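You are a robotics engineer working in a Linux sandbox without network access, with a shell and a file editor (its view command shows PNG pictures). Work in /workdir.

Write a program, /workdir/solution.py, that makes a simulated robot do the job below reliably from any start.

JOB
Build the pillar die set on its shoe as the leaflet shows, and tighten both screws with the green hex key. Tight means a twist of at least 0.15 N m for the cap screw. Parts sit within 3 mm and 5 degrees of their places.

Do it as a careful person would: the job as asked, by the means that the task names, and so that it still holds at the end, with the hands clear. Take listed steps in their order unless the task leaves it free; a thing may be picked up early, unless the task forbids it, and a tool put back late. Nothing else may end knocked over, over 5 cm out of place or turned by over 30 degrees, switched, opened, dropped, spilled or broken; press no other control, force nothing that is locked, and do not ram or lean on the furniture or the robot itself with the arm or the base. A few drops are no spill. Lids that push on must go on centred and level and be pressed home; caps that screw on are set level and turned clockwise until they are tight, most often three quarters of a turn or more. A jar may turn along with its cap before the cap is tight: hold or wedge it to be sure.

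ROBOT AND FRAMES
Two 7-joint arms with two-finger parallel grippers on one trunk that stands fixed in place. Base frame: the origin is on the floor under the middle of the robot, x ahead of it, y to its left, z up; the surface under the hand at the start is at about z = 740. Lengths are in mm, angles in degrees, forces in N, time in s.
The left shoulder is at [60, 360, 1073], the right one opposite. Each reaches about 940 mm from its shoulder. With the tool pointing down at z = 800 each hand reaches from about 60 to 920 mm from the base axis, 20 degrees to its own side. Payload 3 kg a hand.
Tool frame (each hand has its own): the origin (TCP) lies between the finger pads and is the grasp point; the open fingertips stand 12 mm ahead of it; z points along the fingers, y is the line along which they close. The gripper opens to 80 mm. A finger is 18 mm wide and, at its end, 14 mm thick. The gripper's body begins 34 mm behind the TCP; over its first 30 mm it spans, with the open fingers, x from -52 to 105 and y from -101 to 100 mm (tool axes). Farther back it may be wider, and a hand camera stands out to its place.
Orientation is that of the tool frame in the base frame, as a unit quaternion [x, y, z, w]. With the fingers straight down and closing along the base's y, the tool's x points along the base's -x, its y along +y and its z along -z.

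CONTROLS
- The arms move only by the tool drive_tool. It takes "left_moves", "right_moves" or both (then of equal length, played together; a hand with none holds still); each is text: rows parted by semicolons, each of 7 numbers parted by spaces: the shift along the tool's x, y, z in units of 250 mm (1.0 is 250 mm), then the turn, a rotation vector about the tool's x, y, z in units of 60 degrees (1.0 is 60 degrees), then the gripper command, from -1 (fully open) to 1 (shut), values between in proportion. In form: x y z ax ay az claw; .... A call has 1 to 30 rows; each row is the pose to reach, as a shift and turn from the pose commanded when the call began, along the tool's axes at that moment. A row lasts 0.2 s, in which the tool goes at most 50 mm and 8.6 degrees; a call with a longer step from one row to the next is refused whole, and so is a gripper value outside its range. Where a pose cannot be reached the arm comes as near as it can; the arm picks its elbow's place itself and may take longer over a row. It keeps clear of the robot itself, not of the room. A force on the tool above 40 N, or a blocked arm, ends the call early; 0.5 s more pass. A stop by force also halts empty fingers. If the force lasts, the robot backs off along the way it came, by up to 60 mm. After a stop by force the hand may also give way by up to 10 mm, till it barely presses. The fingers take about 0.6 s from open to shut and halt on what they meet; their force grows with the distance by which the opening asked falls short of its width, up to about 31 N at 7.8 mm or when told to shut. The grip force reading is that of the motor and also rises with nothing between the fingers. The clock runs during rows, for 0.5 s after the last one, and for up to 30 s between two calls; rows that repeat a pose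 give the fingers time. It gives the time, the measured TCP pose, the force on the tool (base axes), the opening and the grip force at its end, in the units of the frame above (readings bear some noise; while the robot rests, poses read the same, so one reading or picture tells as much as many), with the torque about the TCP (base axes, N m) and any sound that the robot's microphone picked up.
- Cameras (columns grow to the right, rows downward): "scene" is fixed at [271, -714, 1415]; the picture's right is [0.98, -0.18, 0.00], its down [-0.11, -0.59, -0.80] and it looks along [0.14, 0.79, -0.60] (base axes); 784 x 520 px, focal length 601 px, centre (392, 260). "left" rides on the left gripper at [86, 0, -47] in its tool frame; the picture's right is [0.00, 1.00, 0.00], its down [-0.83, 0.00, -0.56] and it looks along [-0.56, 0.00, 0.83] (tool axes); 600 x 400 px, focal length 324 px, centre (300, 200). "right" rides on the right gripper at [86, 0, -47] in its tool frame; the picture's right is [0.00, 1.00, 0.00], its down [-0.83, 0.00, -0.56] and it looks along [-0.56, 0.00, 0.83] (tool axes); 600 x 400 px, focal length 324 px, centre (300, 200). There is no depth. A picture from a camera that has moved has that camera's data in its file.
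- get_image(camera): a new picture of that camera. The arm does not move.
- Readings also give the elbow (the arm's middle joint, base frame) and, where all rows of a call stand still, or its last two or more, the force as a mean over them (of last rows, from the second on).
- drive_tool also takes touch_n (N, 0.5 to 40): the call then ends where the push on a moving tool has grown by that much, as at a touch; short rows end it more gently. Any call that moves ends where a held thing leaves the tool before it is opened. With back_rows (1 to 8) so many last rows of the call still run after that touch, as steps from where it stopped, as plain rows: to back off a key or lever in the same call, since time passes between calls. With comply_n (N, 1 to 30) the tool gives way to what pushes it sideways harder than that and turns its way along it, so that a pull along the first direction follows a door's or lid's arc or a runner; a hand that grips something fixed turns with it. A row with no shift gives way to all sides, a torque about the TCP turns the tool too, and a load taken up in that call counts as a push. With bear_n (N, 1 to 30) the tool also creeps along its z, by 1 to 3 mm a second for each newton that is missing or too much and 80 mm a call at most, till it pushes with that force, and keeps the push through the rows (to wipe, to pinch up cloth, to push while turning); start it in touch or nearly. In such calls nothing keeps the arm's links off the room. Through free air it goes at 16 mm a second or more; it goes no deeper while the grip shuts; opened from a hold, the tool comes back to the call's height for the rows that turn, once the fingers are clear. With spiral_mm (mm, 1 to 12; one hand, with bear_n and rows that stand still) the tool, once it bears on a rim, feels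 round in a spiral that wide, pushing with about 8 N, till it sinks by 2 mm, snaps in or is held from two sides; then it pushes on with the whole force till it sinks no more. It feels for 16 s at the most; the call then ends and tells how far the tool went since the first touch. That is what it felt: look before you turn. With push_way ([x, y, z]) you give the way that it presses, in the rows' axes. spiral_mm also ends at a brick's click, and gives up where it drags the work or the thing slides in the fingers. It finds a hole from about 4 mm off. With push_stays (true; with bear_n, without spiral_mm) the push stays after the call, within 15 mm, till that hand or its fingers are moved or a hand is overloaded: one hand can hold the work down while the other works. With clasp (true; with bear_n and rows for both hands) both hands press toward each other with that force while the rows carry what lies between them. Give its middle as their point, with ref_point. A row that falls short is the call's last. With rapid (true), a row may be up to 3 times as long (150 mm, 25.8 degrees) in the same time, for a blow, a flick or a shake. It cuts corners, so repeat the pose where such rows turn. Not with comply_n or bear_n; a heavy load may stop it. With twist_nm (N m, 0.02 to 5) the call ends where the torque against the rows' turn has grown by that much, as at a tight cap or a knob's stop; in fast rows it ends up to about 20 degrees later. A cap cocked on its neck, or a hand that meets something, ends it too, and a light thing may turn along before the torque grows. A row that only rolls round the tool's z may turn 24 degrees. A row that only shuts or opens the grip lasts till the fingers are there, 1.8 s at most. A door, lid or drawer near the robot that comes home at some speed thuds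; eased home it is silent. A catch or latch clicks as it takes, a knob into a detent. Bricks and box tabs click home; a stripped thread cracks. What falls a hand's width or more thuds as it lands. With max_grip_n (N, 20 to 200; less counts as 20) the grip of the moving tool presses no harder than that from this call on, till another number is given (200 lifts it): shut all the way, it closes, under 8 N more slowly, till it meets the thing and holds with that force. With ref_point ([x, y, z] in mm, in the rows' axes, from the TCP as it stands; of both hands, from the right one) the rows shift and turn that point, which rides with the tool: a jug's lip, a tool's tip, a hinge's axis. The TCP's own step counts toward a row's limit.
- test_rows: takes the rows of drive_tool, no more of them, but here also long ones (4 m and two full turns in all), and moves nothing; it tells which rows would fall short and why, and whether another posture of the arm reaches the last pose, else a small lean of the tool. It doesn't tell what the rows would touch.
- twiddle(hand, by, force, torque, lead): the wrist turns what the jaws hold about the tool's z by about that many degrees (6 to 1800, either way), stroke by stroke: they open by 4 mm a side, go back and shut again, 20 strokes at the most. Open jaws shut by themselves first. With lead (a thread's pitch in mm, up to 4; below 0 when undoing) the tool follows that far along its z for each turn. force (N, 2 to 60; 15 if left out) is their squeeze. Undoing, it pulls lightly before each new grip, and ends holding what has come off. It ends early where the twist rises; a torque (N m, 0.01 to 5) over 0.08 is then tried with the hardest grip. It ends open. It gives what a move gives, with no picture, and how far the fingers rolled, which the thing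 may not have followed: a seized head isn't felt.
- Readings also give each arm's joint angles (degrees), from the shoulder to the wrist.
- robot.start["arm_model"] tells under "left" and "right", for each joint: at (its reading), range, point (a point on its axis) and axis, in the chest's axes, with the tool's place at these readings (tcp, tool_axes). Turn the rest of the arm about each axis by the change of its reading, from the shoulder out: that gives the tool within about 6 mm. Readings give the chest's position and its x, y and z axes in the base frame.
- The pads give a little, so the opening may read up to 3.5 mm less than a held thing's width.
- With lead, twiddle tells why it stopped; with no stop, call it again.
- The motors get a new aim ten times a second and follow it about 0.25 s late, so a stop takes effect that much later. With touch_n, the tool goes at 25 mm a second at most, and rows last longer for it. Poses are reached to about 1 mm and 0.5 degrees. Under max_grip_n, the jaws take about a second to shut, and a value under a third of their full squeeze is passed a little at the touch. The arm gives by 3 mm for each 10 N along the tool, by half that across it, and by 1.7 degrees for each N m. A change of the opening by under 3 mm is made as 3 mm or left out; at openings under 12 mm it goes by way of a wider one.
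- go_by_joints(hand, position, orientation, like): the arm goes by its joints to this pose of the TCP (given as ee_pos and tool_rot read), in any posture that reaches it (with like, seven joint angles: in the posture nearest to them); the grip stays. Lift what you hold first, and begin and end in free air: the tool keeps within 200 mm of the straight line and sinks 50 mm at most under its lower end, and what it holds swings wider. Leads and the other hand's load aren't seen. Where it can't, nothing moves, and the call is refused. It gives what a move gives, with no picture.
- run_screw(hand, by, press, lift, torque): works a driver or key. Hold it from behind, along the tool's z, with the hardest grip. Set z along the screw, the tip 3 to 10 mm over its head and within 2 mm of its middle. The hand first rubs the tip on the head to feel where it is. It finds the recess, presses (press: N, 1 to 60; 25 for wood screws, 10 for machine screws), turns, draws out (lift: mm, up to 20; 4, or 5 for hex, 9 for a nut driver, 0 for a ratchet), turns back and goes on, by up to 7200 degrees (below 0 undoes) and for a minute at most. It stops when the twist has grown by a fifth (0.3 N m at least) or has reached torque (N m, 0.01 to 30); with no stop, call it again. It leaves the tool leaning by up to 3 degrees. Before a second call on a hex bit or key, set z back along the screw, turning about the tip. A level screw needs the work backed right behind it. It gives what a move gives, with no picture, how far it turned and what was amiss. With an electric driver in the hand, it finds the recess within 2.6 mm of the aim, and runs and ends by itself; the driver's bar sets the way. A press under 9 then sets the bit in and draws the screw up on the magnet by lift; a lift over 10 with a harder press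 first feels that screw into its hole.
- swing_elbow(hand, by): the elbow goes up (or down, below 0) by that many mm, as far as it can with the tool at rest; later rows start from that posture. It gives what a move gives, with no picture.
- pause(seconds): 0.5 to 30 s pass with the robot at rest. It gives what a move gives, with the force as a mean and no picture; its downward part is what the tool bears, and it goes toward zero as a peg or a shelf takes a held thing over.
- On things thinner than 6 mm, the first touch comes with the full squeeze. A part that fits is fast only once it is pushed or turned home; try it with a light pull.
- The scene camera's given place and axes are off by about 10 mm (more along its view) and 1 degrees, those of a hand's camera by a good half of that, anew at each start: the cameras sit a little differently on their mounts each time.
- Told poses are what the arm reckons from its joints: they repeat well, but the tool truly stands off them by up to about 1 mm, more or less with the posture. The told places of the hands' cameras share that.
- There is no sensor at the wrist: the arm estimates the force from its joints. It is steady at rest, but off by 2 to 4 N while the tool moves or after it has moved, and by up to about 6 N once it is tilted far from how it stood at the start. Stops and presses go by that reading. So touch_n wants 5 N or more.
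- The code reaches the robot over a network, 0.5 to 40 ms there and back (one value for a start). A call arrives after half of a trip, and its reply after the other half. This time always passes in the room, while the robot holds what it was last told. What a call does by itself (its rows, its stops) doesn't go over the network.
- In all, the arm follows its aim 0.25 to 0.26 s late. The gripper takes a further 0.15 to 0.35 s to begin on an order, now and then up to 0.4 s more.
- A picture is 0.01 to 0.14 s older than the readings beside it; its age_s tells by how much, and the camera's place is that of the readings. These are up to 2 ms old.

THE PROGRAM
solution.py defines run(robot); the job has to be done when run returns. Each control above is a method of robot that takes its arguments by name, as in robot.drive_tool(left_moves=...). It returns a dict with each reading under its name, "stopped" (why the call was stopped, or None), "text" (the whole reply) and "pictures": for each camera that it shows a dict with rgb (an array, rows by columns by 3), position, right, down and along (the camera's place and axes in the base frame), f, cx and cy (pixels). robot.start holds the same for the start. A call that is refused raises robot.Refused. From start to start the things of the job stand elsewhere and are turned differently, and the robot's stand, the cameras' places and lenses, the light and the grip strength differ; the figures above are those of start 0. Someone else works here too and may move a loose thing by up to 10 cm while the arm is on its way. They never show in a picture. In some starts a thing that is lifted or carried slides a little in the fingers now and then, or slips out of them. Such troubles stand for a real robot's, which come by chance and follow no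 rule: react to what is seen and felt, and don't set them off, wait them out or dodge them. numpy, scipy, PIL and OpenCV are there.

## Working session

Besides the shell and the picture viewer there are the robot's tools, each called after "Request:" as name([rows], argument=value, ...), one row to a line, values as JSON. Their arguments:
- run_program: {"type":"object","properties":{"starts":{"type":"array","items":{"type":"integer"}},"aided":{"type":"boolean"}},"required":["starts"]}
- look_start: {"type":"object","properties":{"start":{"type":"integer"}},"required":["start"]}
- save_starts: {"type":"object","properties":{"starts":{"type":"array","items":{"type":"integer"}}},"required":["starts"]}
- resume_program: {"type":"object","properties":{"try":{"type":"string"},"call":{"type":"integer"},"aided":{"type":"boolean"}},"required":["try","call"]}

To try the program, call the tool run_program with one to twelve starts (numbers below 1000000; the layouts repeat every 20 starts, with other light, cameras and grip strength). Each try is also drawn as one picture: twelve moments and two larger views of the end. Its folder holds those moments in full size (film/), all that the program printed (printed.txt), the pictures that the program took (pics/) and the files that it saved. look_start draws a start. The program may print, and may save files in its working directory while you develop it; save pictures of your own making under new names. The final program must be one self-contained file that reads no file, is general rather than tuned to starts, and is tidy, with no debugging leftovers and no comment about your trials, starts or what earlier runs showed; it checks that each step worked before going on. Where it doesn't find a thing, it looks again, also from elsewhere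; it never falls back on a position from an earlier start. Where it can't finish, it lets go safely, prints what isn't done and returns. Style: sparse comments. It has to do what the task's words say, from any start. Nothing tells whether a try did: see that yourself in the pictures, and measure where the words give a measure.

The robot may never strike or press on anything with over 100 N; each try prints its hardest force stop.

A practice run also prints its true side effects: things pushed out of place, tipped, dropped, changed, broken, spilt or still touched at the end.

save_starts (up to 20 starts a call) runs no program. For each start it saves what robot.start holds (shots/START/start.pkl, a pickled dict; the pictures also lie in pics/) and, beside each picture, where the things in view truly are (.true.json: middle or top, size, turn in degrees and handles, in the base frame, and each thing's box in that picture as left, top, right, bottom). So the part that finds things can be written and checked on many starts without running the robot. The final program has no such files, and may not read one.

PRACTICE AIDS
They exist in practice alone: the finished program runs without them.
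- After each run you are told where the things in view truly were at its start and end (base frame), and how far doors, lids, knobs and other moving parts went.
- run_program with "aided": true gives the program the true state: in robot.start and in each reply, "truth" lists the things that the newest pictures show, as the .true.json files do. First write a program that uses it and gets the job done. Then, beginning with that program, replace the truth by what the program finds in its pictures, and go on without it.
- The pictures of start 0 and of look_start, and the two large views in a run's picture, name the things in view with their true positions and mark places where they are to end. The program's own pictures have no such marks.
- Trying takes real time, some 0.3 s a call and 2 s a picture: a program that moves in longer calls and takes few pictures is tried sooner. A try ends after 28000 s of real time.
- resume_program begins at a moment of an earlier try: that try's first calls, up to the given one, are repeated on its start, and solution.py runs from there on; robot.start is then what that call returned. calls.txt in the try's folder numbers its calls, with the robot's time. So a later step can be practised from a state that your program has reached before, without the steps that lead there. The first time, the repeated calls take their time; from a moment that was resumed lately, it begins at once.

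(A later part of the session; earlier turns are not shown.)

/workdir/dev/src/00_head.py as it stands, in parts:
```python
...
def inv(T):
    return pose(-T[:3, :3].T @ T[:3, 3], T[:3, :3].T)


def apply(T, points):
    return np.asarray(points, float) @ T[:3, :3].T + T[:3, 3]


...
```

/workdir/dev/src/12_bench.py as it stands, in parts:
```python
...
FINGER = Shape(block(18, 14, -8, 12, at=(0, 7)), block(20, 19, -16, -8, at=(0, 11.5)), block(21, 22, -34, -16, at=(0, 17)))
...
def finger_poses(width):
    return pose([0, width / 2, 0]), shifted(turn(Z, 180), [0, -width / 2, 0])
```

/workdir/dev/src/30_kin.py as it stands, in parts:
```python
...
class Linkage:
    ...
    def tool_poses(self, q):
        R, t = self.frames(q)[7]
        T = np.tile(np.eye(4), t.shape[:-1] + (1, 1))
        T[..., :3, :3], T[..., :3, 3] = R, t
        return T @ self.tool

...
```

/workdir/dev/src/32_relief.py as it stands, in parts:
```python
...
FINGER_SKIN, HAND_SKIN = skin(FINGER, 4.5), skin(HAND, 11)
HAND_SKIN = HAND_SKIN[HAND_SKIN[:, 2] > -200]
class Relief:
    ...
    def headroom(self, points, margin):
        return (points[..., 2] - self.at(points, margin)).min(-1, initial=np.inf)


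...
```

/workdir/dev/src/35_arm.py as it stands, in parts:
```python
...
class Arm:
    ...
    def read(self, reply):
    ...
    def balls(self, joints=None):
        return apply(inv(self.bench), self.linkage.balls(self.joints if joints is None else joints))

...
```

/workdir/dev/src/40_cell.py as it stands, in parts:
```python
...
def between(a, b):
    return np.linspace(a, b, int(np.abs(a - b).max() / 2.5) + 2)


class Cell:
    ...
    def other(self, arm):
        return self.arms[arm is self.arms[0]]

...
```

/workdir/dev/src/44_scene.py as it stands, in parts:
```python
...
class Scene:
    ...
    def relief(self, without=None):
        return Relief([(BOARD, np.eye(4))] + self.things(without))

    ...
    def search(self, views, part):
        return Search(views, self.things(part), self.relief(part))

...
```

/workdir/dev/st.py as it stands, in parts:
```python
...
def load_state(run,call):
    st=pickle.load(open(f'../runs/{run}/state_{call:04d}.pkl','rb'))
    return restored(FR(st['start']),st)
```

```bash
cd /workdir/runs && sed -n 700,815p 024_start128/log.txt | cut -c1-260
```

```text
1414.0 c435 left t 666.5 at [-176.89 -259.76   54.46] F [4.  0.2 0.3] w 31.5 q [ 64.  38.  12. 108. -74.  42. -55.] 
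1415.1 c436 left t 667.5 at [-176.79 -259.66   54.26] F [3.7 0.9 0. ] w 31.5 q [ 64.  39.  12. 108. -74.  42. -55.] 
1416.1 c437 picture 83 left
1416.1 c437 sighted punch 0.58 [ 0.11  0.4  -0.26  0.28  1.7  -0.35] 83
1416.1 c437 absent cap screw [-135.53 -234.54    0.59] [83]
1416.1 c437 TROUBLE something has moved near the punch
1417.3 c438 left t 668.3 at [-177.2  -259.77   58.46] F [ 3.6  0.6 -1.6] w 31.5 q [ 64.  38.  13. 108. -74.  43. -56.] 
1417.4 c438 travel right [-106.06 -224.8   229.39] level 328.0 229.0 spacing -4.0 [ 11. -12.  14. 144.   5.  80.   2.]
1417.4 c438 travel left [-54.99 549.4  328.91] level 58.0 329.0 spacing 35.0 [-13. -28. -16. 145.  -8.  63. -24.]
1421.1 c439 left t 671.4 at [-55.39 549.2  329.31] F [ 0.9 -0.9 -0.8] w 31.5 q [-14. -29. -16. 145.  -8.  63. -24.] 
1423.7 c440 right t 673.7 at [-105.39 -225.51  229.22] F [ 0.7 -0.  -2.3] w 66.0 q [ 12. -12.  13. 143.   5.  80.   2.] 
1424.8 c441 right t 674.7 at [-105.39 -225.51  229.22] F [ 0.7 -0.  -2.3] w 66.0 q [ 12. -12.  13. 143.   5.  80.   2.] 
1425.8 c442 picture 84 right
1425.9 c442 travel right [ -51.88 -264.    212.86] level 229.0 213.0 spacing 458.0 [  16.  -24.    2.  161.    1.   43. -144.]
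1430.6 c443 right t 679.0 at [ -51.6  -264.94  213.04] F [-0.6  0.  -0.5] w 66.0 q [  16.  -24.    1.  161.    0.   43. -143.] 
1431.5 c444 right t 680.0 at [ -51.7  -265.04  213.04] F [-0.6  0.  -0.4] w 66.0 q [  16.  -24.    1.  160.    0.   43. -143.] 
1432.4 c445 picture 85 right
1432.6 c445 travel right [ -91.99 -157.28  212.86] level 213.0 213.0 spacing 409.0 [  66.  -25.  -33.  158.  -19.   45. -191.]
1435.1 c446 right t 682.3 at [ -91.86 -158.02  212.72] F [-1.   0.4 -0.6] w 66.0 q [  65.  -25.  -32.  158.  -19.   45. -191.] 
1436.0 c447 right t 683.3 at [ -91.86 -158.02  212.72] F [-1.   0.5 -0.6] w 66.0 q [  65.  -25.  -32.  158.  -19.   45. -191.] 
1437.2 c448 picture 86 right
1437.6 c448 spot cap screw 0.78 (array([-139.2 , -232.5 ,   -6.52]), 82.2) [84, 85, 86]
1439.3 c448 PLAN punch [-153.73 -263.66   -4.39] 85.0 fit  9.5 l g2.2 w18 pick 5.0 -25/  -9 o32 place 4.5  60/  15 [-26   0  86] t0
1441.9 c449 left t 686.1 at [-54.99 549.51 328.71] F [ 0.6  0.7 -0.1] w 31.5 q [-14. -28. -16. 145.  -8.  63. -24.] 
1441.9 c449 travel left [-175.45 -260.19   55.22] level 329.0 55.0 spacing -100.0 [ 70.  37.   2. 109. -50.  32. 105.]
1441.9 c449 travel right [ -55.09 -570.32  328.17] level 213.0 328.0 spacing 410.0 [-26. -28.  -5. 145.  -2.  62. -28.]
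1446.9 c450 right t 690.6 at [ -54.99 -570.82  328.37] F [-1.3  0.6 -0.4] w 66.0 q [-25. -27.  -5. 145.  -3.  63. -28.] 
1454.1 c451 left t 693.7 at [  -5.63 -111.54   97.74] F [9.4  0.09 2.91] w 35.4 q [ 55.  28.  -1. 116. -46.  39.  81.] stopped (left hand): the force on the tool passed its limit at 40 N (the readings are from after the stop); the commanded pose is now the mea
1462.3 c452 left t 694.8 at [  -7.66 -110.6   137.24] F [ 1.2  0.9 -1.3] w 31.5 q [ 55.  23.   0. 118. -43.  43.  77.] 
1462.3 c452 TROUBLE the left arm was stopped on its way
1463.9 c453 left t 696.1 at [  -7.58 -110.15  165.54] F [ 1.2 -0.3  0.1] w 31.5 q [ 54.  20.   1. 118. -41.  45.  75.] 
1465.8 c453 PLAN punch [-153.73 -263.66   -4.39] 85.0 fit 10.7 l g2.0 w18 pick 7.1  37/ 171 o32 place 3.5 -48/ 180 [-26   0  86] t0
1468.1 c454 left t 698.6 at [  -7.68 -110.25  165.54] F [ 1.2 -0.3  0. ] w 31.5 q [ 54.  20.   1. 118. -41.  45.  75.] 
1468.1 c454 travel left [-177.03 -259.93   54.24] level 166.0 54.0 spacing 36.0 [ 63.  39.  13. 108. -74.  43. -55.]
1468.2 c455 NO WAY left [ 54.5  19.9   0.7 117.6 -41.1  45.1  75. ] [-177.03 -259.93   54.24] [ 63.45  38.63  12.77 107.83 -74.26  42.54 -55.27] 2
1468.2 c455 travel left [-177.03 -259.93   54.24] level 166.0 54.0 spacing 36.0 [ 63.  39.  13. 108. -74.  43. -55.]
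1468.4 c456 NO WAY left [ 54.5  19.9   0.7 117.6 -41.1  45.1  75. ] [-177.03 -259.93   54.24] [ 63.45  38.63  12.77 107.83 -74.26  42.54 -55.27] 1
1469.6 c457 left t 699.9 at [  -7.76 -109.81  260.24] F [ 0.4  0.7 -0.5] w 31.5 q [ 54.  11.   3. 116. -36.  54.  67.] 
1473.6 c458 left t 703.8 at [ 41.38 510.25 327.32] F [-0.2  0.8  0.6] w 31.5 q [ 30. -21. -47. 133. -17.  64.  -7.] 
1473.6 c458 travel left [-177.03 -259.93   54.24] level 327.0 54.0 spacing 36.0 [ 63.  39.  13. 108. -74.  43. -55.]
1473.8 c459 NO WAY left [ 30.4 -21.4 -47.  132.7 -17.   63.5  -6.6] [-177.03 -259.93   54.24] [ 63.45  38.63  12.77 107.83 -74.26  42.54 -55.27] 0
1473.8 c459 TROUBLE the left arm has no way there
1476.0 c459 PLAN punch [-153.73 -263.66   -4.39] 85.0 fit 12.2 l g3.6 w12 pick 6.8  31/ 171 o26 place 5.3 -54/ 180 [-26   0 100] t0
1478.7 c460 left t 706.8 at [ 41.48 509.85 327.22] F [0.2 1.4 0.1] w 25.5 q [ 30. -21. -47. 133. -17.  63.  -6.] 
1478.7 c460 travel left [-160.92 -262.51   57.57] level 327.0 58.0 spacing 44.0 [ 64.  38.   9. 107. -64.  37. -65.]
1481.7 c461 left t 709.3 at [-161.   -262.67   57.27] F [2.3 0.2 0.7] w 25.5 q [ 65.  38.   8. 107. -64.  37. -65.] 
1482.6 c462 left t 710.3 at [-160.9  -262.57   57.17] F [ 2.6 -0.3  0.7] w 25.5 q [ 65.  38.   8. 107. -64.  37. -65.] 
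1483.4 c463 picture 87 left
1483.4 c463 sighted punch 0.65 [ 0.99  0.32  0.44  0.06  0.39 -0.19] 87
1484.4 c464 left t 711.5 at [-159.98 -262.04   38.17] F [1.6 0.5 1.7] w 25.5 q [ 65.  41.   8. 106. -64.  36. -65.] 
1486.3 c465 left t 713.4 at [-159.86 -262.     13.07] F [ 1.6 -0.2  0.6] w 25.5 q [ 65.  44.   7. 104. -67.  34. -62.] 
1488.1 c466 left t 714.9 at [-159.56 -261.89    8.27] F [ 1.6 -1.   0.5] w 25.5 q [ 66.  44.   7. 104. -67.  34. -62.] 
1489.7 c467 left t 716.0 at [-159.56 -261.99    8.47] F [ 2.2 -0.7  1.2] w 10.8 q [ 66.  44.   7. 104. -67.  34. -62.] 
1489.7 c467 gripped punch want 11.6 got 10.8 off [0.29 0.19 0.66]
1491.9 c468 left t 717.5 at [-159.38 -262.23   30.07] F [ 0.3 -1.3 -2.1] w 10.8 q [ 65.  42.   8. 105. -65.  35. -63.] 
1492.0 c468 travel left [-13.94  -0.22 142.51] level 205.0 205.0 spacing 37.0 [  21.   37.   13.   97.   20.   94. -152.]
1493.8 c469 left t 718.4 at [-160.31 -262.1    71.57] F [ 1.6  0.7 -0.2] w 10.8 q [ 63.  37.  10. 108. -62.  37. -67.] 
1505.0 c470 left t 720.8 at [-14.73 -94.06 114.16] F [  0.19 -16.3   -1.33] w 10.5 q [  24.   28.   23.  114.    2.   48. -133.] stopped (left hand): the force on the tool passed its limit at 53 N (the readings are from after the stop); the commanded pose is n
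1511.1 c471 left t 721.9 at [-13.86 -87.83 152.37] F [1.9 0.4 0. ] w 10.8 q [  23.   24.   24.  113.    3.   53. -133.] 
1511.1 c471 TROUBLE the left arm was stopped on its way
1513.5 c472 left t 723.4 at [-13.49 -88.29 190.07] F [-0.4  0.  -2.2] w 10.8 q [  22.   20.   25.  112.    4.   58. -133.] 
1513.7 c472 travel left [ -24.91 -169.52   51.96] level 190.0 52.0 spacing 210.0 [43. 55. 12. 73.  2. 82. 22.]
1522.9 c473 left t 727.9 at [ -25.63 -169.95   51.93] F [-0.5  0.3 -0.7] w 10.8 q [44. 55. 10. 73.  3. 82. 21.] 
1524.5 c474 left t 728.9 at [ -24.93 -169.75   51.93] F [-0.6  0.1 -0.3] w 10.8 q [44. 55. 10. 73.  3. 82. 21.] 
1525.3 c475 picture 88 left
1525.4 c475    in hand 0.63 [-2.03  0.54  1.2  -0.13 -0.68  0.18]
1525.5 c475    adjust cams [(88, array([-0.01, -0.95, -0.7 , -0.03,  0.01, -0.01]))]
1525.5 c475    refit [('spring', 0.9, 1.0)]
1525.5 c475    gauged [0.63] [-2.86 -0.21  1.61  0.12 -1.03 -0.16] [0.01] [109]
1528.6 c476 left t 730.8 at [ -25.71 -168.21   28.53] F [-0.2 -0.   0.7] w 10.8 q [44. 58. 10. 72.  3. 81. 21.] 
1531.4 c477 left t 732.1 at [ -25.81 -168.3    24.73] F [-0.5  0.6  1.7] w 10.8 q [44. 58. 10. 71.  3. 82. 21.] 
1534.5 c478 left t 733.2 at [ -25.81 -168.3    24.83] F [-0.4  0.8  1.8] w 24.6 q [44. 59. 10. 70.  3. 82. 21.] 
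1535.6 c479 left t 734.2 at [ -25.81 -168.3    24.73] F [-0.3  0.8  1.8] w 24.6 q [44. 59. 10. 70.  3. 82. 21.] 
1537.2 c480 left t 735.7 at [ -25.72 -168.62   36.53] F [ 0.5  0.3 -0.4] w 24.6 q [44. 57. 10. 71.  3. 83. 21.] 
1538.4 c481 left t 736.8 at [ -26.25 -168.59   76.83] F [-0.8  0.8 -0.8] w 24.6 q [44. 53. 11. 72.  3. 86. 22.] 
1538.6 c481 travel right [ -45.28 -253.02  212.86] level 328.0 213.0 spacing -55.0 [ 14. -22.   5. 159.   3.  43. -64.]
1538.6 c481 travel left [-54.99 549.4  328.91] level 77.0 329.0 spacing 200.0 [-19. -28. -10. 145.  -5.  63. -26.]
1541.7 c482 left t 740.0 at [-55.29 549.3  329.01] F [ 1.5  0.7 -0.8] w 24.6 q [-19. -28. -11. 145.  -6.  63. -26.] 
1543.8 c483 right t 741.8 at [ -45.3  -253.64  212.94] F [ 0.   0.5 -0.6] w 66.0 q [ 14. -22.   5. 159.   2.  43. -63.] 
1544.8 c484 right t 742.8 at [ -45.2  -253.74  212.94] F [ 0.   0.5 -0.7] w 66.0 q [ 14. -22.   5. 159.   2.  43. -63.] 
1545.7 c485 picture 89 right
1545.8 c485 travel right [  -2.92 -154.4   229.54] level 213.0 230.0 spacing 429.0 [  23.  -15.    6.  155.   -2.   24. -168.]
1549.4 c486 right t 746.2 at [  -2.56 -154.76  229.65] F [-2.7  1.4  0.5] w 66.0 q [  25.  -15.    4.  155.   -4.   24. -167.] 
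1550.2 c487 right t 747.2 at [  -2.56 -154.96  229.75] F [-2.7  1.3  0.7] w 66.0 q [  25.  -15.    4.  155.   -4.   24. -167.] 
1551.2 c488 picture 90 right
1551.6 c488 travel right [-114.44 -136.07  212.86] level 230.0 213.0 spacing 375.0 [ 27. -23.  14. 159.   8.  43.  54.]
1558.9 c489 right t 754.0 at [-114.45 -135.71  213.4 ] F [-0.7 -0.2 -0.3] w 66.0 q [ 26. -23.  15. 160.   8.  43.  54.] 
1559.8 c490 right t 755.0 at [-114.45 -135.71  213.4 ] F [-0.7 -0.2 -0.3] w 66.0 q [ 26. -23.  15. 160.   8.  43.  54.] 
1560.8 c491 picture 91 right
1561.1 c491 spot punch 0.66 (array([ -35.05, -162.62,    8.53]), 85.7) [89, 90, 91]
1561.5 c491 PLAN punch [ -35.05 -162.62    8.53] 86.0 fit  7.1 r g2.0 w18 pick 2.9  32/ -31 o32 place 4.1 -54/ 180 [-26   0  86] t0
1563.2 c492 right t 756.8 at [-114.45 -135.71  213.4 ] F [-0.7 -0.1 -0.3] w 31.8 q [ 26. -23.  15. 160.   8.  43.  54.] 
1563.2 c492 travel right [ -15.34 -174.24   67.54] level 213.0 68.0 spacing 374.0 [ 14.  19.   6. 136.  29.  51.  27.]
1565.1 c493 right t 758.7 at [ -15.41 -174.57   67.45] F [-0.4 -0.5 -1.8] w 31.8 q [ 13.  19.   6. 136.  29.  51.  27.] 
1566.2 c494 right t 759.7 at [ -15.71 -174.37   67.75] F [-0.3 -0.6 -1.7] w 31.8 q [ 14.  18.   6. 136.  29.  51.  27.] 
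1567.2 c495 picture 92 right
1567.2 c495 sighted punch 0.48 [ 0.14 -0.28 -0.37  0.13  0.27  1.65] 92
1568.5 c496 right t 760.9 at [ -14.4  -173.97   46.85] F [-0.4  0.4 -0.4] w 31.8 q [ 14.  22.   6. 134.  28.  50.  26.] 
1570.4 c497 right t 762.6 at [ -14.39 -173.57   21.85] F [-0.2 -1.2 -1.8] w 31.8 q [ 14.  26.   6. 133.  29.  47.  24.] 
1571.9 c498 right t 764.1 at [ -14.79 -173.67   17.45] F [-0.1 -0.4 -2. ] w 31.8 q [ 14.  27.   7. 133.  29.  46.  24.] 
1576.9 c499 right t 765.2 at [ -14.59 -173.57   17.65] F [-0.1  0.4 -1.5] w 16.5 q [ 14.  26.   7. 133.  29.  46.  24.] 
1576.9 c499 gripped punch want 17.8 got 16.5 off [0.25 0.39 0.35]
1581.2 c500 right t 766.7 at [ -15.2  -173.77   39.45] F [-0.9 -0.8 -2.8] w 16.5 q [ 14.  23.   6. 134.  29.  48.  25.] 
1581.2 c500 travel right [-17.83  -0.16 158.06] level 180.0 180.0 spacing 361.0 [  26.   36.    9.   95.   23.   96. -152.]
1586.0 c501 right t 768.1 at [ -15.35 -174.46  178.75] F [-0.3 -1.  -2.7] w 0.0 q [ 13.   4.   6. 135.  25.  66.  32.] stopped in row 5 (right hand): the held thing left the tool; the commanded pose is now the measured one
1586.0 c501 TROUBLE the punch slipped out
1586.2 c501 travel right [  -6.58 -174.82  229.39] level 179.0 229.0 spacing 507.0 [ 23.   2.  -4. 129.  20.  76.  29.]
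1587.5 c502 right t 769.2 at [  -6.17 -174.45  230.15] F [ 0.  -0.8 -2.7] w 0.0 q [ 13.   2.   6. 128.  20.  76.  29.] 
1588.5 c503 right t 770.2 at [  -6.27 -174.85  229.75] F [ 0.  -0.9 -2.5] w 0.0 q [ 13.   2.   6. 129.  20.  76.  29.] 
1589.8 c504 picture 93 right
1589.9 c504 travel right [ -49.9  -250.83  212.86] level 230.0 213.0 spacing 484.0 [ 19. -23.   0. 160.   0.  43. -61.]
1593.4 c505 right t 773.2 at [ -50.1  -250.04  212.74] F [-1.4  0.4 -0.5] w 0.0 q [ 18. -23.   1. 160.   1.  43. -61.] 
1594.4 c506 right t 774.2 at [ -50.   -250.24  212.64] F [-1.5  0.4 -0.4] w 0.0 q [ 18. -22.   1. 160.   1.  43. -61.] 
1595.4 c507 picture 94 right
1595.5 c507 travel right [  48.23 -192.8   212.86] level 213.0 213.0 spacing 482.0 [  17.   -3.    5.  140.    0.   44. -138.]
1598.6 c508 right t 776.9 at [  48.63 -193.28  213.17] F [-2.5  0.3 -0.5] w 0.0 q [  19.   -3.    3.  140.    0.   44. -138.] 
```

View /workdir/runs/024_start128/film.png

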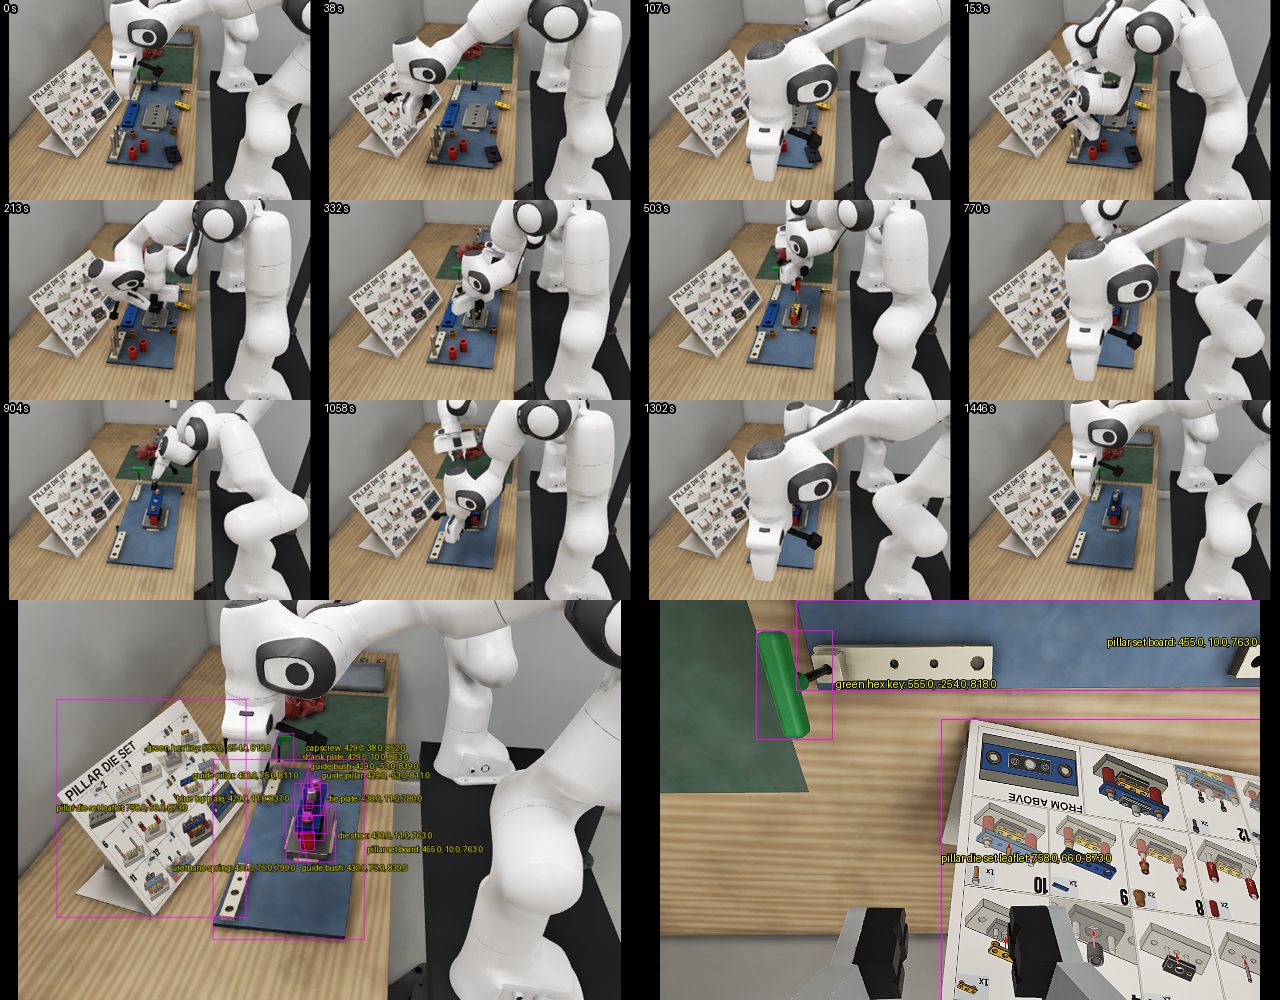

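```bash
cd /workdir/dev && cat src/30_kin.py src/32_relief.py && cat st.py && sed -n 449,453p ../runs/024_start128/calls.txt | cut -c1-400; sed -n 468,472p ../runs/024_start128/calls.txt | cut -c1-600
```

```text
# ---------------------------------------------------------------- kinematics

def spin(axis, q):
    K = np.cross(np.eye(3), axis)
    q = np.asarray(q)[..., None, None]
    return np.eye(3) + np.sin(q) * K + (1 - np.cos(q)) * (K @ K)


def times(R, v):
    return np.einsum('...ij,...j->...i', R, v)


def one_axis(axis, p, q):
    return np.arctan2(dot(cross(p, q), axis), dot(p, q) - dot(p, axis) * dot(q, axis))


def two_axes(a, b, p, q, branch):
    """Angles about a and b, b first, that take p to q; nan where there are none."""
    c = a @ b
    u, v = (c * dot(p, b) - dot(q, a)) / (c * c - 1), (c * dot(q, a) - dot(p, b)) / (c * c - 1)
    square = (dot(p, p) - u * u - v * v - 2 * u * v * c) / (1 - c * c)
    w = branch * np.sqrt(np.where(square >= 0, square, np.nan))
    middle = u[..., None] * a + v[..., None] * b + w[..., None] * np.cross(a, b)
    return one_axis(a, middle, q), one_axis(b, p, middle)


class Linkage:
    """One arm's joints in the base frame, with balls that cover its links."""

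    def __init__(self, model, chest):
        self.rest = np.array(model['at'])
        self.low, self.high = np.array(model['range']).T
        self.points = apply(chest, model['point'])
        self.axes = unit(model['axis']) @ chest[:3, :3].T
        self.tool = chest @ pose(model['tcp'], Rotation.from_matrix(np.array(model['tool_axes']).T).as_matrix())
        shoulder, elbow, wrist = self.points[[0, 3, 4]]
        balls = [(2, shoulder + t * (self.points[2] - shoulder), 75) for t in (0, 0.4, 0.8)] + [(3, elbow, 95)]
        balls += [(4, wrist + t * self.axes[4] * np.sign((elbow - wrist) @ self.axes[4]), 68) for t in (100, 190, 280)]
        balls += [(5, wrist + t * self.axes[5], r) for t, r in ((-70, 60), (0, 62), (70, 60))]
        balls += [(6, apply(self.tool, [0, 0, -z]), r) for z, r in ((135, 52), (200, 55), (255, 52))]
        balls += [(7, apply(self.tool, p), r) for p, r in (((0, -70, -70), 48), ((0, 70, -70), 48), ((0, 0, -60), 56),
                                                           ((92, 0, -66), 26), ((0, -48, -8), 26), ((0, 48, -8), 26))]
        self.ball_link, self.ball_at, self.ball_radius = (np.array(c) for c in zip(*balls))

    def frames(self, q):
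        q = np.radians(np.asarray(q, float) - self.rest)
        R, t = np.broadcast_to(np.eye(3), q.shape[:-1] + (3, 3)), np.zeros(q.shape[:-1] + (3,))
        out = [(R, t)]
        for i in range(7):
            S = spin(self.axes[i], q[..., i])
            R, t = R @ S, t + times(R, self.points[i] - S @ self.points[i])
            out.append((R, t))
        return out

    def tool_poses(self, q):
        R, t = self.frames(q)[7]
        T = np.tile(np.eye(4), t.shape[:-1] + (1, 1))
        T[..., :3, :3], T[..., :3, 3] = R, t
        return T @ self.tool

    def balls(self, q):
        frames = self.frames(q)
        return np.stack([frames[k][0] @ p + frames[k][1] for k, p in zip(self.ball_link, self.ball_at)], -2)

    def postures(self, T):
        """A sample of all the joint angles that put the tool at T."""
        a, (shoulder, elbow, wrist, hand) = self.axes, self.points[[0, 3, 4, 6]]
        q7 = np.radians(np.repeat(np.arange(self.low[6] + 3, self.high[6] - 2, 2.5), 4) - self.rest[6])
        flip_wrist, flip_shoulder = np.resize([1, 1, -1, -1], len(q7)), np.resize([1, -1], len(q7))
        whole, back = T @ inv(self.tool), spin(a[6], -q7)
        R, t = whole[:3, :3] @ back, apply(whole, hand - back @ hand)
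        u, v = wrist - elbow, shoulder - elbow
        u, v = u - (u @ a[3]) * a[3], v - (v @ a[3]) * a[3]
        reach = R @ wrist + t - shoulder
        cosine = (u @ u + v @ v - dot(reach, reach)) / (2 * np.linalg.norm(u) * np.linalg.norm(v))
        folded = one_axis(a[3], u, v)
        q4 = folded - np.sign(folded) * np.arccos(np.where(np.abs(cosine) <= 1, cosine, np.nan))
        q5, q6 = two_axes(a[4], a[5], times(R.transpose(0, 2, 1), shoulder - t) - wrist,
                          spin(a[3], -q4) @ (shoulder - elbow) + elbow - wrist, flip_wrist)
        upper = R @ (spin(a[3], q4) @ spin(a[4], q5) @ spin(a[5], q6)).transpose(0, 2, 1)
        q1, q2 = two_axes(a[0], a[1], np.tile(a[2], (len(q7), 1)), upper @ a[2], flip_shoulder)
        q3 = one_axis(a[2], a[1], (spin(a[1], -q2) @ spin(a[0], -q1) @ upper) @ a[1])
        q = (np.degrees(np.c_[q1, q2, q3, q4, q5, q6, q7]) + self.rest - self.low) % 360 + self.low
        return q[(q <= self.high).all(1)]

    def follow(self, q, T):
        """The joint angles at which the arm, coming from q, puts the tool at T; None where it can't."""
        for _ in range(30):
            frames = self.frames(q)
            tool = pose(*frames[7][::-1]) @ self.tool
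            miss = twist_between(tool, T) * np.repeat([1, 300], 3)
            if np.linalg.norm(miss) < 1:
                return q
            R, t = (np.array(column) for column in zip(*frames[:7]))
            axes = times(R, self.axes)
            J = np.c_[cross(axes, tool[:3, 3] - times(R, self.points) - t), 300 * axes].T
            step = np.degrees(J.T @ np.linalg.solve(J @ J.T + 100 * np.eye(6), miss))
            q = np.clip(q + step * min(1, 12 / np.abs(step).max()), self.low + 3, self.high - 3)

    def strain(self, q):
        """Grows as joints near their ends, the arm straightens or the elbow leaves its place."""
        room = np.minimum(q - self.low, self.high - q)
        room[..., 3] = np.minimum(room[..., 3] * 2.5, q[..., 3] - 35)
        ends = (np.maximum(30 - room, 0) ** 2).sum(-1) / 300 + 100 * (room.min(-1) < 6)
        swung = (np.maximum(np.abs(q[..., [0, 2]]) - [70, 50], 0) ** 2).sum(-1) / 100
        return ends + swung + (q[..., 2] / 60) ** 2 + (q[..., 0] / 100) ** 2 + (q[..., 4] / 130) ** 2

# ---------------------------------------------------------------- what stands in the way

FINGER_SKIN, HAND_SKIN = skin(FINGER, 4.5), skin(HAND, 11)
HAND_SKIN = HAND_SKIN[HAND_SKIN[:, 2] > -200]


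class Relief:
    """The height of everything on the table, on a grid of millimetres."""
    ORIGIN, SIZE = np.array([-450, -750]), (1100, 1500)

    def __init__(self, things):
        self.height = np.full(self.SIZE, TABLE, np.float32)
        self.grown = {}
        for shape, T in things:
            back = inv(T)
            for s in shape.solids:
                corners = apply(T, s.corners())[:, :2] - self.ORIGIN
                (i0, j0), (i1, j1) = np.clip([corners.min(0) - 1, corners.max(0) + 3], 0, self.SIZE).astype(int)
                i, j = np.mgrid[i0:i1, j0:j1]
                enter, leave = s.span(apply(back, np.stack([i + self.ORIGIN[0], j + self.ORIGIN[1], 0 * i + 900], -1)), -back[:3, 2])
                window = self.height[i0:i1, j0:j1]
                np.maximum(window, np.where(enter < leave, 900 - enter, TABLE), out=window)

    def at(self, points, margin=0):
        """The greatest height within margin of each point; the least for a margin below 0."""
        cell = 1 if margin < 10 else 5
        if margin not in self.grown:
            coarse = cv2.dilate(self.height, np.ones((cell, cell), np.uint8))[::cell, ::cell]
            self.grown[margin] = (cv2.dilate if margin > 0 else cv2.erode)(coarse, disc(abs(margin) / cell))
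        grown = self.grown[margin]
        index = np.clip(((points[..., :2] - self.ORIGIN) / cell + 0.5).astype(int), 0, np.array(grown.shape) - 1)
        return grown[index[..., 0], index[..., 1]]

    def headroom(self, points, margin):
        return (points[..., 2] - self.at(points, margin)).min(-1, initial=np.inf)


def disc(radius):
    r = np.arange(-int(radius), int(radius) + 1)
    return (np.hypot(r[:, None], r) <= radius + 0.01).astype(np.uint8)
from lib import *
class FR:
    class Refused(Exception): pass
    def __init__(s,start): s.start=start
def load_state(run,call):
    st=pickle.load(open(f'../runs/{run}/state_{call:04d}.pkl','rb'))
    return restored(FR(st['start']),st)
449 686.1 s drive_tool
450 690.6 s go_by_joints
451 693.7 s go_by_joints
452 694.8 s drive_tool
453 696.1 s drive_tool
468 721.9 s drive_tool
469 723.4 s drive_tool
470 727.9 s go_by_joints
471 728.9 s pause
472 728.9 s get_image
```

```bash
cd /workdir/dev && export OMP_NUM_THREADS=1 && cat > t1.py <<'E'
from st import *
job=load_state('024_start128',432)
cell=job.cell; L,R=cell.arms
a=np.array([-14,-28,-16,145,-8,63,-24.]); b=np.array([70,37,2,109,-50,32,105.])
L.width=31.5
path=between(a,b)
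tools=inv(L.bench)@L.linkage.tool_poses(path)
pts=np.vstack([HAND_SKIN[::5]]+[apply(F,FINGER.corners) for F in finger_poses(L.width)])
P=pts@tools[:,:3,:3].transpose(0,2,1)+tools[:,None,:3,3]
h=cell.relief.headroom(P,20); h0=cell.relief.headroom(P,1)
for k in range(30,len(path)): print(round(k/(len(path)-1),2),path[k].round(),tools[k][:3,3].round(),h[k].round(),h0[k].round())
print((inv(L.bench)@L.linkage.tool_poses(np.array([55,28,-1,116,-46,39,81.])))[:3,3])
print(L.linkage.points, R.linkage.points)
E
python3 t1.py
```

```text
0.58 [ 34.  10.  -6. 124. -32.  45.  50.] [126. 115. 219.] 147.0 197.0
0.6 [ 36.  11.  -5. 124. -33.  45.  53.] [122.  95. 213.] 116.0 140.0
0.62 [ 38.  12.  -5. 123. -34.  44.  55.] [116.  74. 207.] 108.0 131.0
0.63 [ 39.  13.  -5. 122. -35.  43.  58.] [110.  54. 200.] 105.0 121.0
0.65 [ 41.  14.  -4. 121. -35.  43.  60.] [103.  34. 194.] 100.0 114.0
0.67 [ 43.  16.  -4. 121. -36.  42.  63.] [ 95.  14. 187.] 106.0 106.0
0.69 [ 44.  17.  -4. 120. -37.  42.  65.] [ 87.  -6. 180.] 97.0 97.0
0.71 [ 46.  18.  -3. 119. -38.  41.  68.] [ 77. -25. 173.] 89.0 89.0
0.73 [ 47.  20.  -3. 119. -39.  40.  70.] [ 66. -45. 166.] 58.0 81.0
0.75 [ 49.  21.  -2. 118. -40.  40.  73.] [ 54. -63. 159.] 53.0 75.0
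0.77 [ 51.  22.  -2. 117. -40.  39.  75.] [ 42. -82. 152.] 63.0 86.0
0.79 [ 52.  23.  -2. 117. -41.  39.  78.] [  28. -100.  144.] 58.0 83.0
0.81 [ 54.  24.  -1. 116. -42.  38.  80.] [  14. -117.  136.] 32.0 61.0
0.83 [ 55.  26.  -1. 115. -43.  37.  83.] [  -1. -134.  129.] 26.0 75.0
0.85 [ 57.  27.  -1. 115. -44.  37.  85.] [ -17. -151.  121.] 46.0 67.0
0.87 [ 59.  28.  -0. 114. -44.  36.  88.] [ -34. -166.  113.] 44.0 67.0
0.88 [ 60.  30.  -0. 113. -45.  36.  90.] [ -51. -182.  105.] 57.0 87.0
0.9 [ 62.  31.   0. 112. -46.  35.  93.] [ -70. -196.   96.] 79.0 79.0
0.92 [ 64.  32.   1. 112. -47.  34.  95.] [ -89. -209.   88.] 71.0 71.0
0.94 [ 65.  33.   1. 111. -48.  34.  98.] [-109. -222.   80.] 49.0 63.0
0.96 [ 67.  34.   1. 110. -48.  33. 100.] [-129. -234.   71.] 41.0 56.0
0.98 [ 68.  36.   2. 110. -49.  33. 103.] [-150. -245.   63.] 33.0 41.0
1.0 [ 70.  37.   2. 109. -50.  32. 105.] [-172. -255.   54.] 33.0 51.0
[  -2.45 -114.22   99.27]
[[  60.1  360.  1073.1]
 [  60.1  360.  1073.1]
 [ -51.   371.  1368.7]
 [  23.9  352.1 1397.6]
 [ 391.4  272.3 1284.1]
 [ 391.4  272.3 1284.1]
 [ 477.7  254.7 1177.2]] [[  60.1 -360.  1073.1]
 [  60.1 -360.  1073.1]
 [  74.5 -354.9 1388.7]
 [ 149.8 -321.3 1384.7]
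 [ 488.5 -169.5 1256.1]
 [ 488.5 -169.5 1256.1]
 [ 568.7 -133.4 1149.2]]
```

```bash
cd /workdir/dev && export OMP_NUM_THREADS=1 && cat > t2.py <<'E'
from st import *
import re,glob
job=load_state('024_start128',432)
cell=job.cell
rows=[];short=[]
for f in sorted(glob.glob('../runs/01[5-9]_*/log.txt')+glob.glob('../runs/024_*/log.txt')):
    L=open(f).read().splitlines()
    for i,l in enumerate(L):
        m=re.search(r'NO WAY (left|right) \[(.*?)\] \[(.*?)\] \[(.*?)\] (\d)',l)
        if m and 'travel' in L[i-1]+L[i-2]:
            arm=cell.arms[m[1]=='right']; q=np.array(m[4].split(),float); q0=np.array(m[2].split(),float)
            sh=cell.other(arm).linkage.points[0]
            d=lambda q:(np.linalg.norm(arm.linkage.balls(q)-sh,axis=-1)-arm.linkage.ball_radius).min()
            print(f[8:20],m[1],m[3],'shoulder',round(d(q)),round(d(q0)),'q',q.round(),'from',q0.round(),m[5])
        m=re.search(r'c\d+ (left|right) t \S+ at \[(.*?)\].* q \[(.*?)\]',l)
        if m:
            arm=cell.arms[m[1]=='right']; q=np.array(m[3].split(),float)
            rows.append((f[8:20],m[1],q,l[:12]))
for side in ('left','right'):
    arm=cell.arms[side=='right']; sh=cell.other(arm).linkage.points[0]
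    R=[r for r in rows if r[1]==side]; Q=np.array([r[2] for r in R])
    d=(np.linalg.norm(arm.linkage.balls(Q)-sh,axis=-1)-arm.linkage.ball_radius).min(-1)
    seen=set()
    for k in np.argsort(d)[:400]:
        if R[k][0] not in seen: seen.add(R[k][0]); print(side,R[k][0],R[k][3],round(d[k]),Q[k])
E
python3 t2.py
```

```text
019_start101 right -180.95  279.94   55.31 shoulder 106 645 q [ 69.  57.   6.  76. -72.  54. -61.] from [   8.   21.    2.  104.   35.   73. -126.] 2
019_start101 right -180.95  279.94   55.31 shoulder 106 645 q [ 69.  57.   6.  76. -72.  54. -61.] from [   8.   21.    2.  104.   35.   73. -126.] 1
019_start108 left -25.82  -0.25  87.6  shoulder 414 575 q [ 25.  18.  17. 135. -11.  28. -39.] from [  56.   24.  -42.  148. -128.  -22.   76.] 1
019_start108 left -25.82  -0.25  87.6  shoulder 414 568 q [ 25.  18.  17. 135. -11.  28. -39.] from [  82.    9.  -63.  144. -164.  -33.  117.] 0
019_start108 left -87.39 193.39  46.6  shoulder 541 568 q [  4.   8.  18. 164. -16.   8.  68.] from [  82.    9.  -63.  144. -164.  -33.  117.] 2
019_start108 left -87.39 193.39  46.6  shoulder 541 568 q [  4.   8.  18. 164. -16.   8.  68.] from [  82.    9.  -63.  144. -164.  -33.  117.] 1
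019_start108 left -87.39 193.39  46.6  shoulder 541 571 q [  4.   8.  18. 164. -16.   8.  68.] from [  86.    8.  -67.  144. -164.  -33.  117.] 0
019_start108 left -87.28 195.03  46.6  shoulder 542 571 q [  3.   8.  19. 164. -16.   8.  38.] from [  86.    8.  -67.  144. -164.  -33.  117.] 2
019_start108 left -87.28 195.03  46.6  shoulder 542 571 q [  3.   8.  19. 164. -16.   8.  38.] from [  86.    8.  -67.  144. -164.  -33.  117.] 1
019_start108 left -87.28 195.03  46.6  shoulder 542 574 q [  3.   8.  19. 164. -16.   8.  38.] from [  86.    8.  -69.  144. -164.  -33.  117.] 0
019_start108 left -87.28 197.03  46.6  shoulder 543 574 q [  3.   8.  19. 164. -16.   8.  38.] from [  86.    8.  -69.  144. -164.  -33.  117.] 2
019_start108 left -87.28 197.03  46.6  shoulder 543 574 q [  3.   8.  19. 164. -16.   8.  38.] from [  86.    8.  -69.  144. -164.  -33.  117.] 1
019_start108 left -87.28 197.03  46.6  shoulder 543 576 q [  3.   8.  19. 164. -16.   8.  38.] from [  90.    8.  -72.  144. -164.  -33.  117.] 0
019_start108 left -87.28 199.03  46.6  shoulder 545 576 q [  2.   8.  19. 164. -16.   8.  38.] from [  90.    8.  -72.  144. -164.  -33.  117.] 2
019_start108 left -87.28 199.03  46.6  shoulder 545 576 q [  2.   8.  19. 164. -16.   8.  38.] from [  90.    8.  -72.  144. -164.  -33.  117.] 1
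019_start108 left -87.28 199.03  46.6  shoulder 545 577 q [  2.   8.  19. 164. -16.   8.  38.] from [  91.    8.  -74.  144. -164.  -33.  117.] 0
019_start108 left -87.28 201.03  46.6  shoulder 547 577 q [  2.   8.  19. 165. -17.   8.  37.] from [  91.    8.  -74.  144. -164.  -33.  117.] 2
019_start108 left -87.28 201.03  46.6  shoulder 547 577 q [  2.   8.  19. 165. -17.   8.  37.] from [  91.    8.  -74.  144. -164.  -33.  117.] 1
019_start108 left -87.28 201.03  46.6  shoulder 547 578 q [  2.   8.  19. 165. -17.   8.  37.] from [  91.    8.  -74.  144. -164.  -33.  117.] 0
019_start108 left -87.28 202.03  46.6  shoulder 550 578 q [ -1.   8.  22. 165. -19.   8.  39.] from [  91.    8.  -74.  144. -164.  -33.  117.] 2
019_start108 left -87.28 202.03  46.6  shoulder 550 578 q [ -1.   8.  22. 165. -19.   8.  39.] from [  91.    8.  -74.  144. -164.  -33.  117.] 1
019_start108 left -87.28 202.03  46.6  shoulder 550 579 q [ -1.   8.  22. 165. -19.   8.  39.] from [  94.    8.  -77.  144. -164.  -33.  117.] 0
019_start108 left   2.42 304.07 278.61 shoulder 645 579 q [ 12. -23.  -6. 149.  -2.  54.   9.] from [  94.    8.  -77.  144. -164.  -33.  117.] 2
019_start108 left   2.42 304.07 278.61 shoulder 645 579 q [ 12. -23.  -6. 149.  -2.  54.   9.] from [  94.    8.  -77.  144. -164.  -33.  117.] 1
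019_start108 left   2.42 304.07 278.61 shoulder 645 580 q [ 12. -23.  -6. 149.  -2.  54.   9.] from [  94.    8.  -77.  144. -164.  -33.  117.] 0
019_start111 left -154.86  649.67  327.85 shoulder 636 517 q [-19. -28. -10. 145.  -5.  63. -26.] from [31. 58.  7. 66. -7. 56. 40.] 1
024_start128 left -177.03 -259.93   54.24 shoulder 111 304 q [ 63.  39.  13. 108. -74.  43. -55.] from [ 54.  20.   1. 118. -41.  45.  75.] 2
024_start128 left -177.03 -259.93   54.24 shoulder 111 304 q [ 63.  39.  13. 108. -74.  43. -55.] from [ 54.  20.   1. 118. -41.  45.  75.] 1
024_start128 left -177.03 -259.93   54.24 shoulder 111 645 q [ 63.  39.  13. 108. -74.  43. -55.] from [ 30. -21. -47. 133. -17.  64.  -7.] 0
024_start129 right  -76.04 -200.08   50.45 shoulder 503 394 q [  22.   24.    9.  128.   -4.   58. -177.] from [  37.    6.   20.  162. -113.   50.  -14.] 2
024_start129 right  -76.04 -200.08   50.45 shoulder 503 394 q [  22.   24.    9.  128.   -4.   58. -177.] from [  37.    6.   20.  162. -113.   50.  -14.] 1
left 024_start128 2018.0 c664  95 [ 63.  40.  14.  90. -54.  77. -47.]
left 017_start73/ 2359.9 c510  106 [  67.   61.    8.   59.   -9.   55. -169.]
left 024_start133 1367.1 c464  107 [  68.   61.    6.   59.   -8.   54. -166.]
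left 018_start88/ 1477.6 c504  109 [ 63.  38.  13. 108. -72.  41. -58.]
left 017_start77/ 1209.2 c189  116 [ 64.  52.  10.  72. -17.  59. -92.]
left 019_start106 1339.6 c519  129 [ 65.  40.   7.  92. -54.  71. -50.]
left 018_start97/  412.8 c178  131 [ 63.  54.  10.  71. -19.  58. -91.]
left 018_start86/ 1344.4 c533  133 [ 66.  35.   6.  93. -52.  73. -53.]
left 024_start130 1401.3 c439  133 [ 66.  36.   3. 101. -63.  48. -63.]
left 017_start74/ 2552.2 c616  135 [ 39.  54.  51.  77. -58. 112. -21.]
left 017_start78/ 2275.7 c511  141 [ 64.  48.   8.  69. -36.  91. -45.]
left 024_start135  581.6 c196  145 [ 55.  30.  16. 114. -68.  50. -52.]
left 019_start115  437.5 c196  146 [ 55.  27.  16. 115. -66.  51. -54.]
left 017_start65/ 1380.5 c220  146 [ 59.  51.  14.  80. -22.  53. -66.]
left 018_start90/ 1080.1 c441  146 [ 60.  35.   9. 101. -61.  46. -69.]
left 017_start67/ 2424.6 c557  170 [ 53.  32.  18.  97. -57.  75. -53.]
left 024_start129  578.2 c239  200 [ 48.  31.  18. 107. -58.  62. -48.]
left 019_start116 1246.7 c485  214 [ 56.  41.   9.  79. -23. 103. -20.]
left 019_start100 1694.0 c599  220 [ 57.  38.   8.  89. -55.  70. -58.]
left 017_start64/ 1242.9 c198  226 [  41.   29.   25.  118.  -29.   32. -158.]
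left 024_start124  484.1 c185  227 [  51.   30.   15.  118.  -27.   29. -158.]
left 019_start101 1324.9 c527  232 [ 50.  37.  11.  99. -72.  52. -59.]
left 017_start61/ 2611.1 c696  257 [ 55.  41.   7.  80. -54.  72. -64.]
left 018_start82/  559.4 c256  258 [ 68.  15.   6. 146.  59. -24. -29.]
left 019_start119 1486.7 c598  265 [ 63.  49.  -6.  71. -46.  69. -68.]
right 018_start81/  813.9 c357  61 [ 70.  47.   6.  82. -71.  56. -64.]
right 017_start61/ 1650.9 c344  73 [ 69.  47.   6.  82. -71.  56. -64.]
right 019_start101  894.8 c352  73 [ 70.  49.   5.  81. -71.  55. -64.]
right 017_start67/ 1058.5 c130  108 [  63.   56.   14.   66.  -25.   59. -164.]
right 017_start74/ 1878.0 c378  121 [ 64.  58.  10.  66.  -2.  52. -51.]
right 017_start65/ 1245.7 c167  138 [ 65.  48.   9.  82. -42.  94. -32.]
right 024_start124 1134.6 c363  169 [ 56.  44.  14.  91. -18.  63. -14.]
right 017_start64/ 1798.8 c375  170 [ 55.  38.  15.  90. -17.  71. -15.]
right 019_start116  661.8 c274  178 [  57.   55.   13.   68.  -13.   58. -170.]
right 024_start128  316.4 c132  197 [ 54.  37.  13. 103. -12.  41. -37.]
right 018_start88/  440.3 c188  198 [ 54.  37.  13. 103. -13.  41. -36.]
right 019_start106  346.1 c136  226 [  54.   33.   11.  117.  -31.   31. -118.]
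right 017_start73/ 1213.6 c162  227 [ 49.  25.  18. 130. -72.  66. -27.]
right 018_start86/  331.7 c146  227 [  56.   33.    9.  118.  -29.   30. -119.]
right 024_start129 1477.3 c514  236 [ 48.  29.  16. 103. -28.  69. -35.]
right 024_start139 1090.1 c384  236 [ 44.  11.  21. 133. -85.  49. -48.]
right 019_start119 1075.7 c402  241 [ 43.  11.  21. 133. -85.  49. -48.]
right 018_start90/  661.9 c304  251 [ 41.  29.  21. 126. -93.  43. -42.]
right 024_start130  791.1 c308  261 [ 14.  24.  47. 129. -83.  46. -57.]
right 024_start133 1094.9 c376  270 [ 46.  44.  14.  90. -21.  61. -22.]
right 024_start135 2442.9 c723  295 [-68. -85.  75. 124.  78. 100. -13.]
right 018_start82/  292.3 c129  297 [ 48.  30.   9. 124. -35.  29.  38.]
right 024_start122  337.4 c143  298 [ 45.  29.  12. 124. -36.  30.  38.]
right 019_start100 1518.4 c508  310 [ 44.  46.  12.  86. -11.  48. -54.]
right 018_start97/  307.8 c131  314 [ 35.  17.  23. 134. -15.  31. -33.]
right 017_start77/ 1040.9 c122  317 [ 35.  17.  22. 134. -12.  31. -34.]
```

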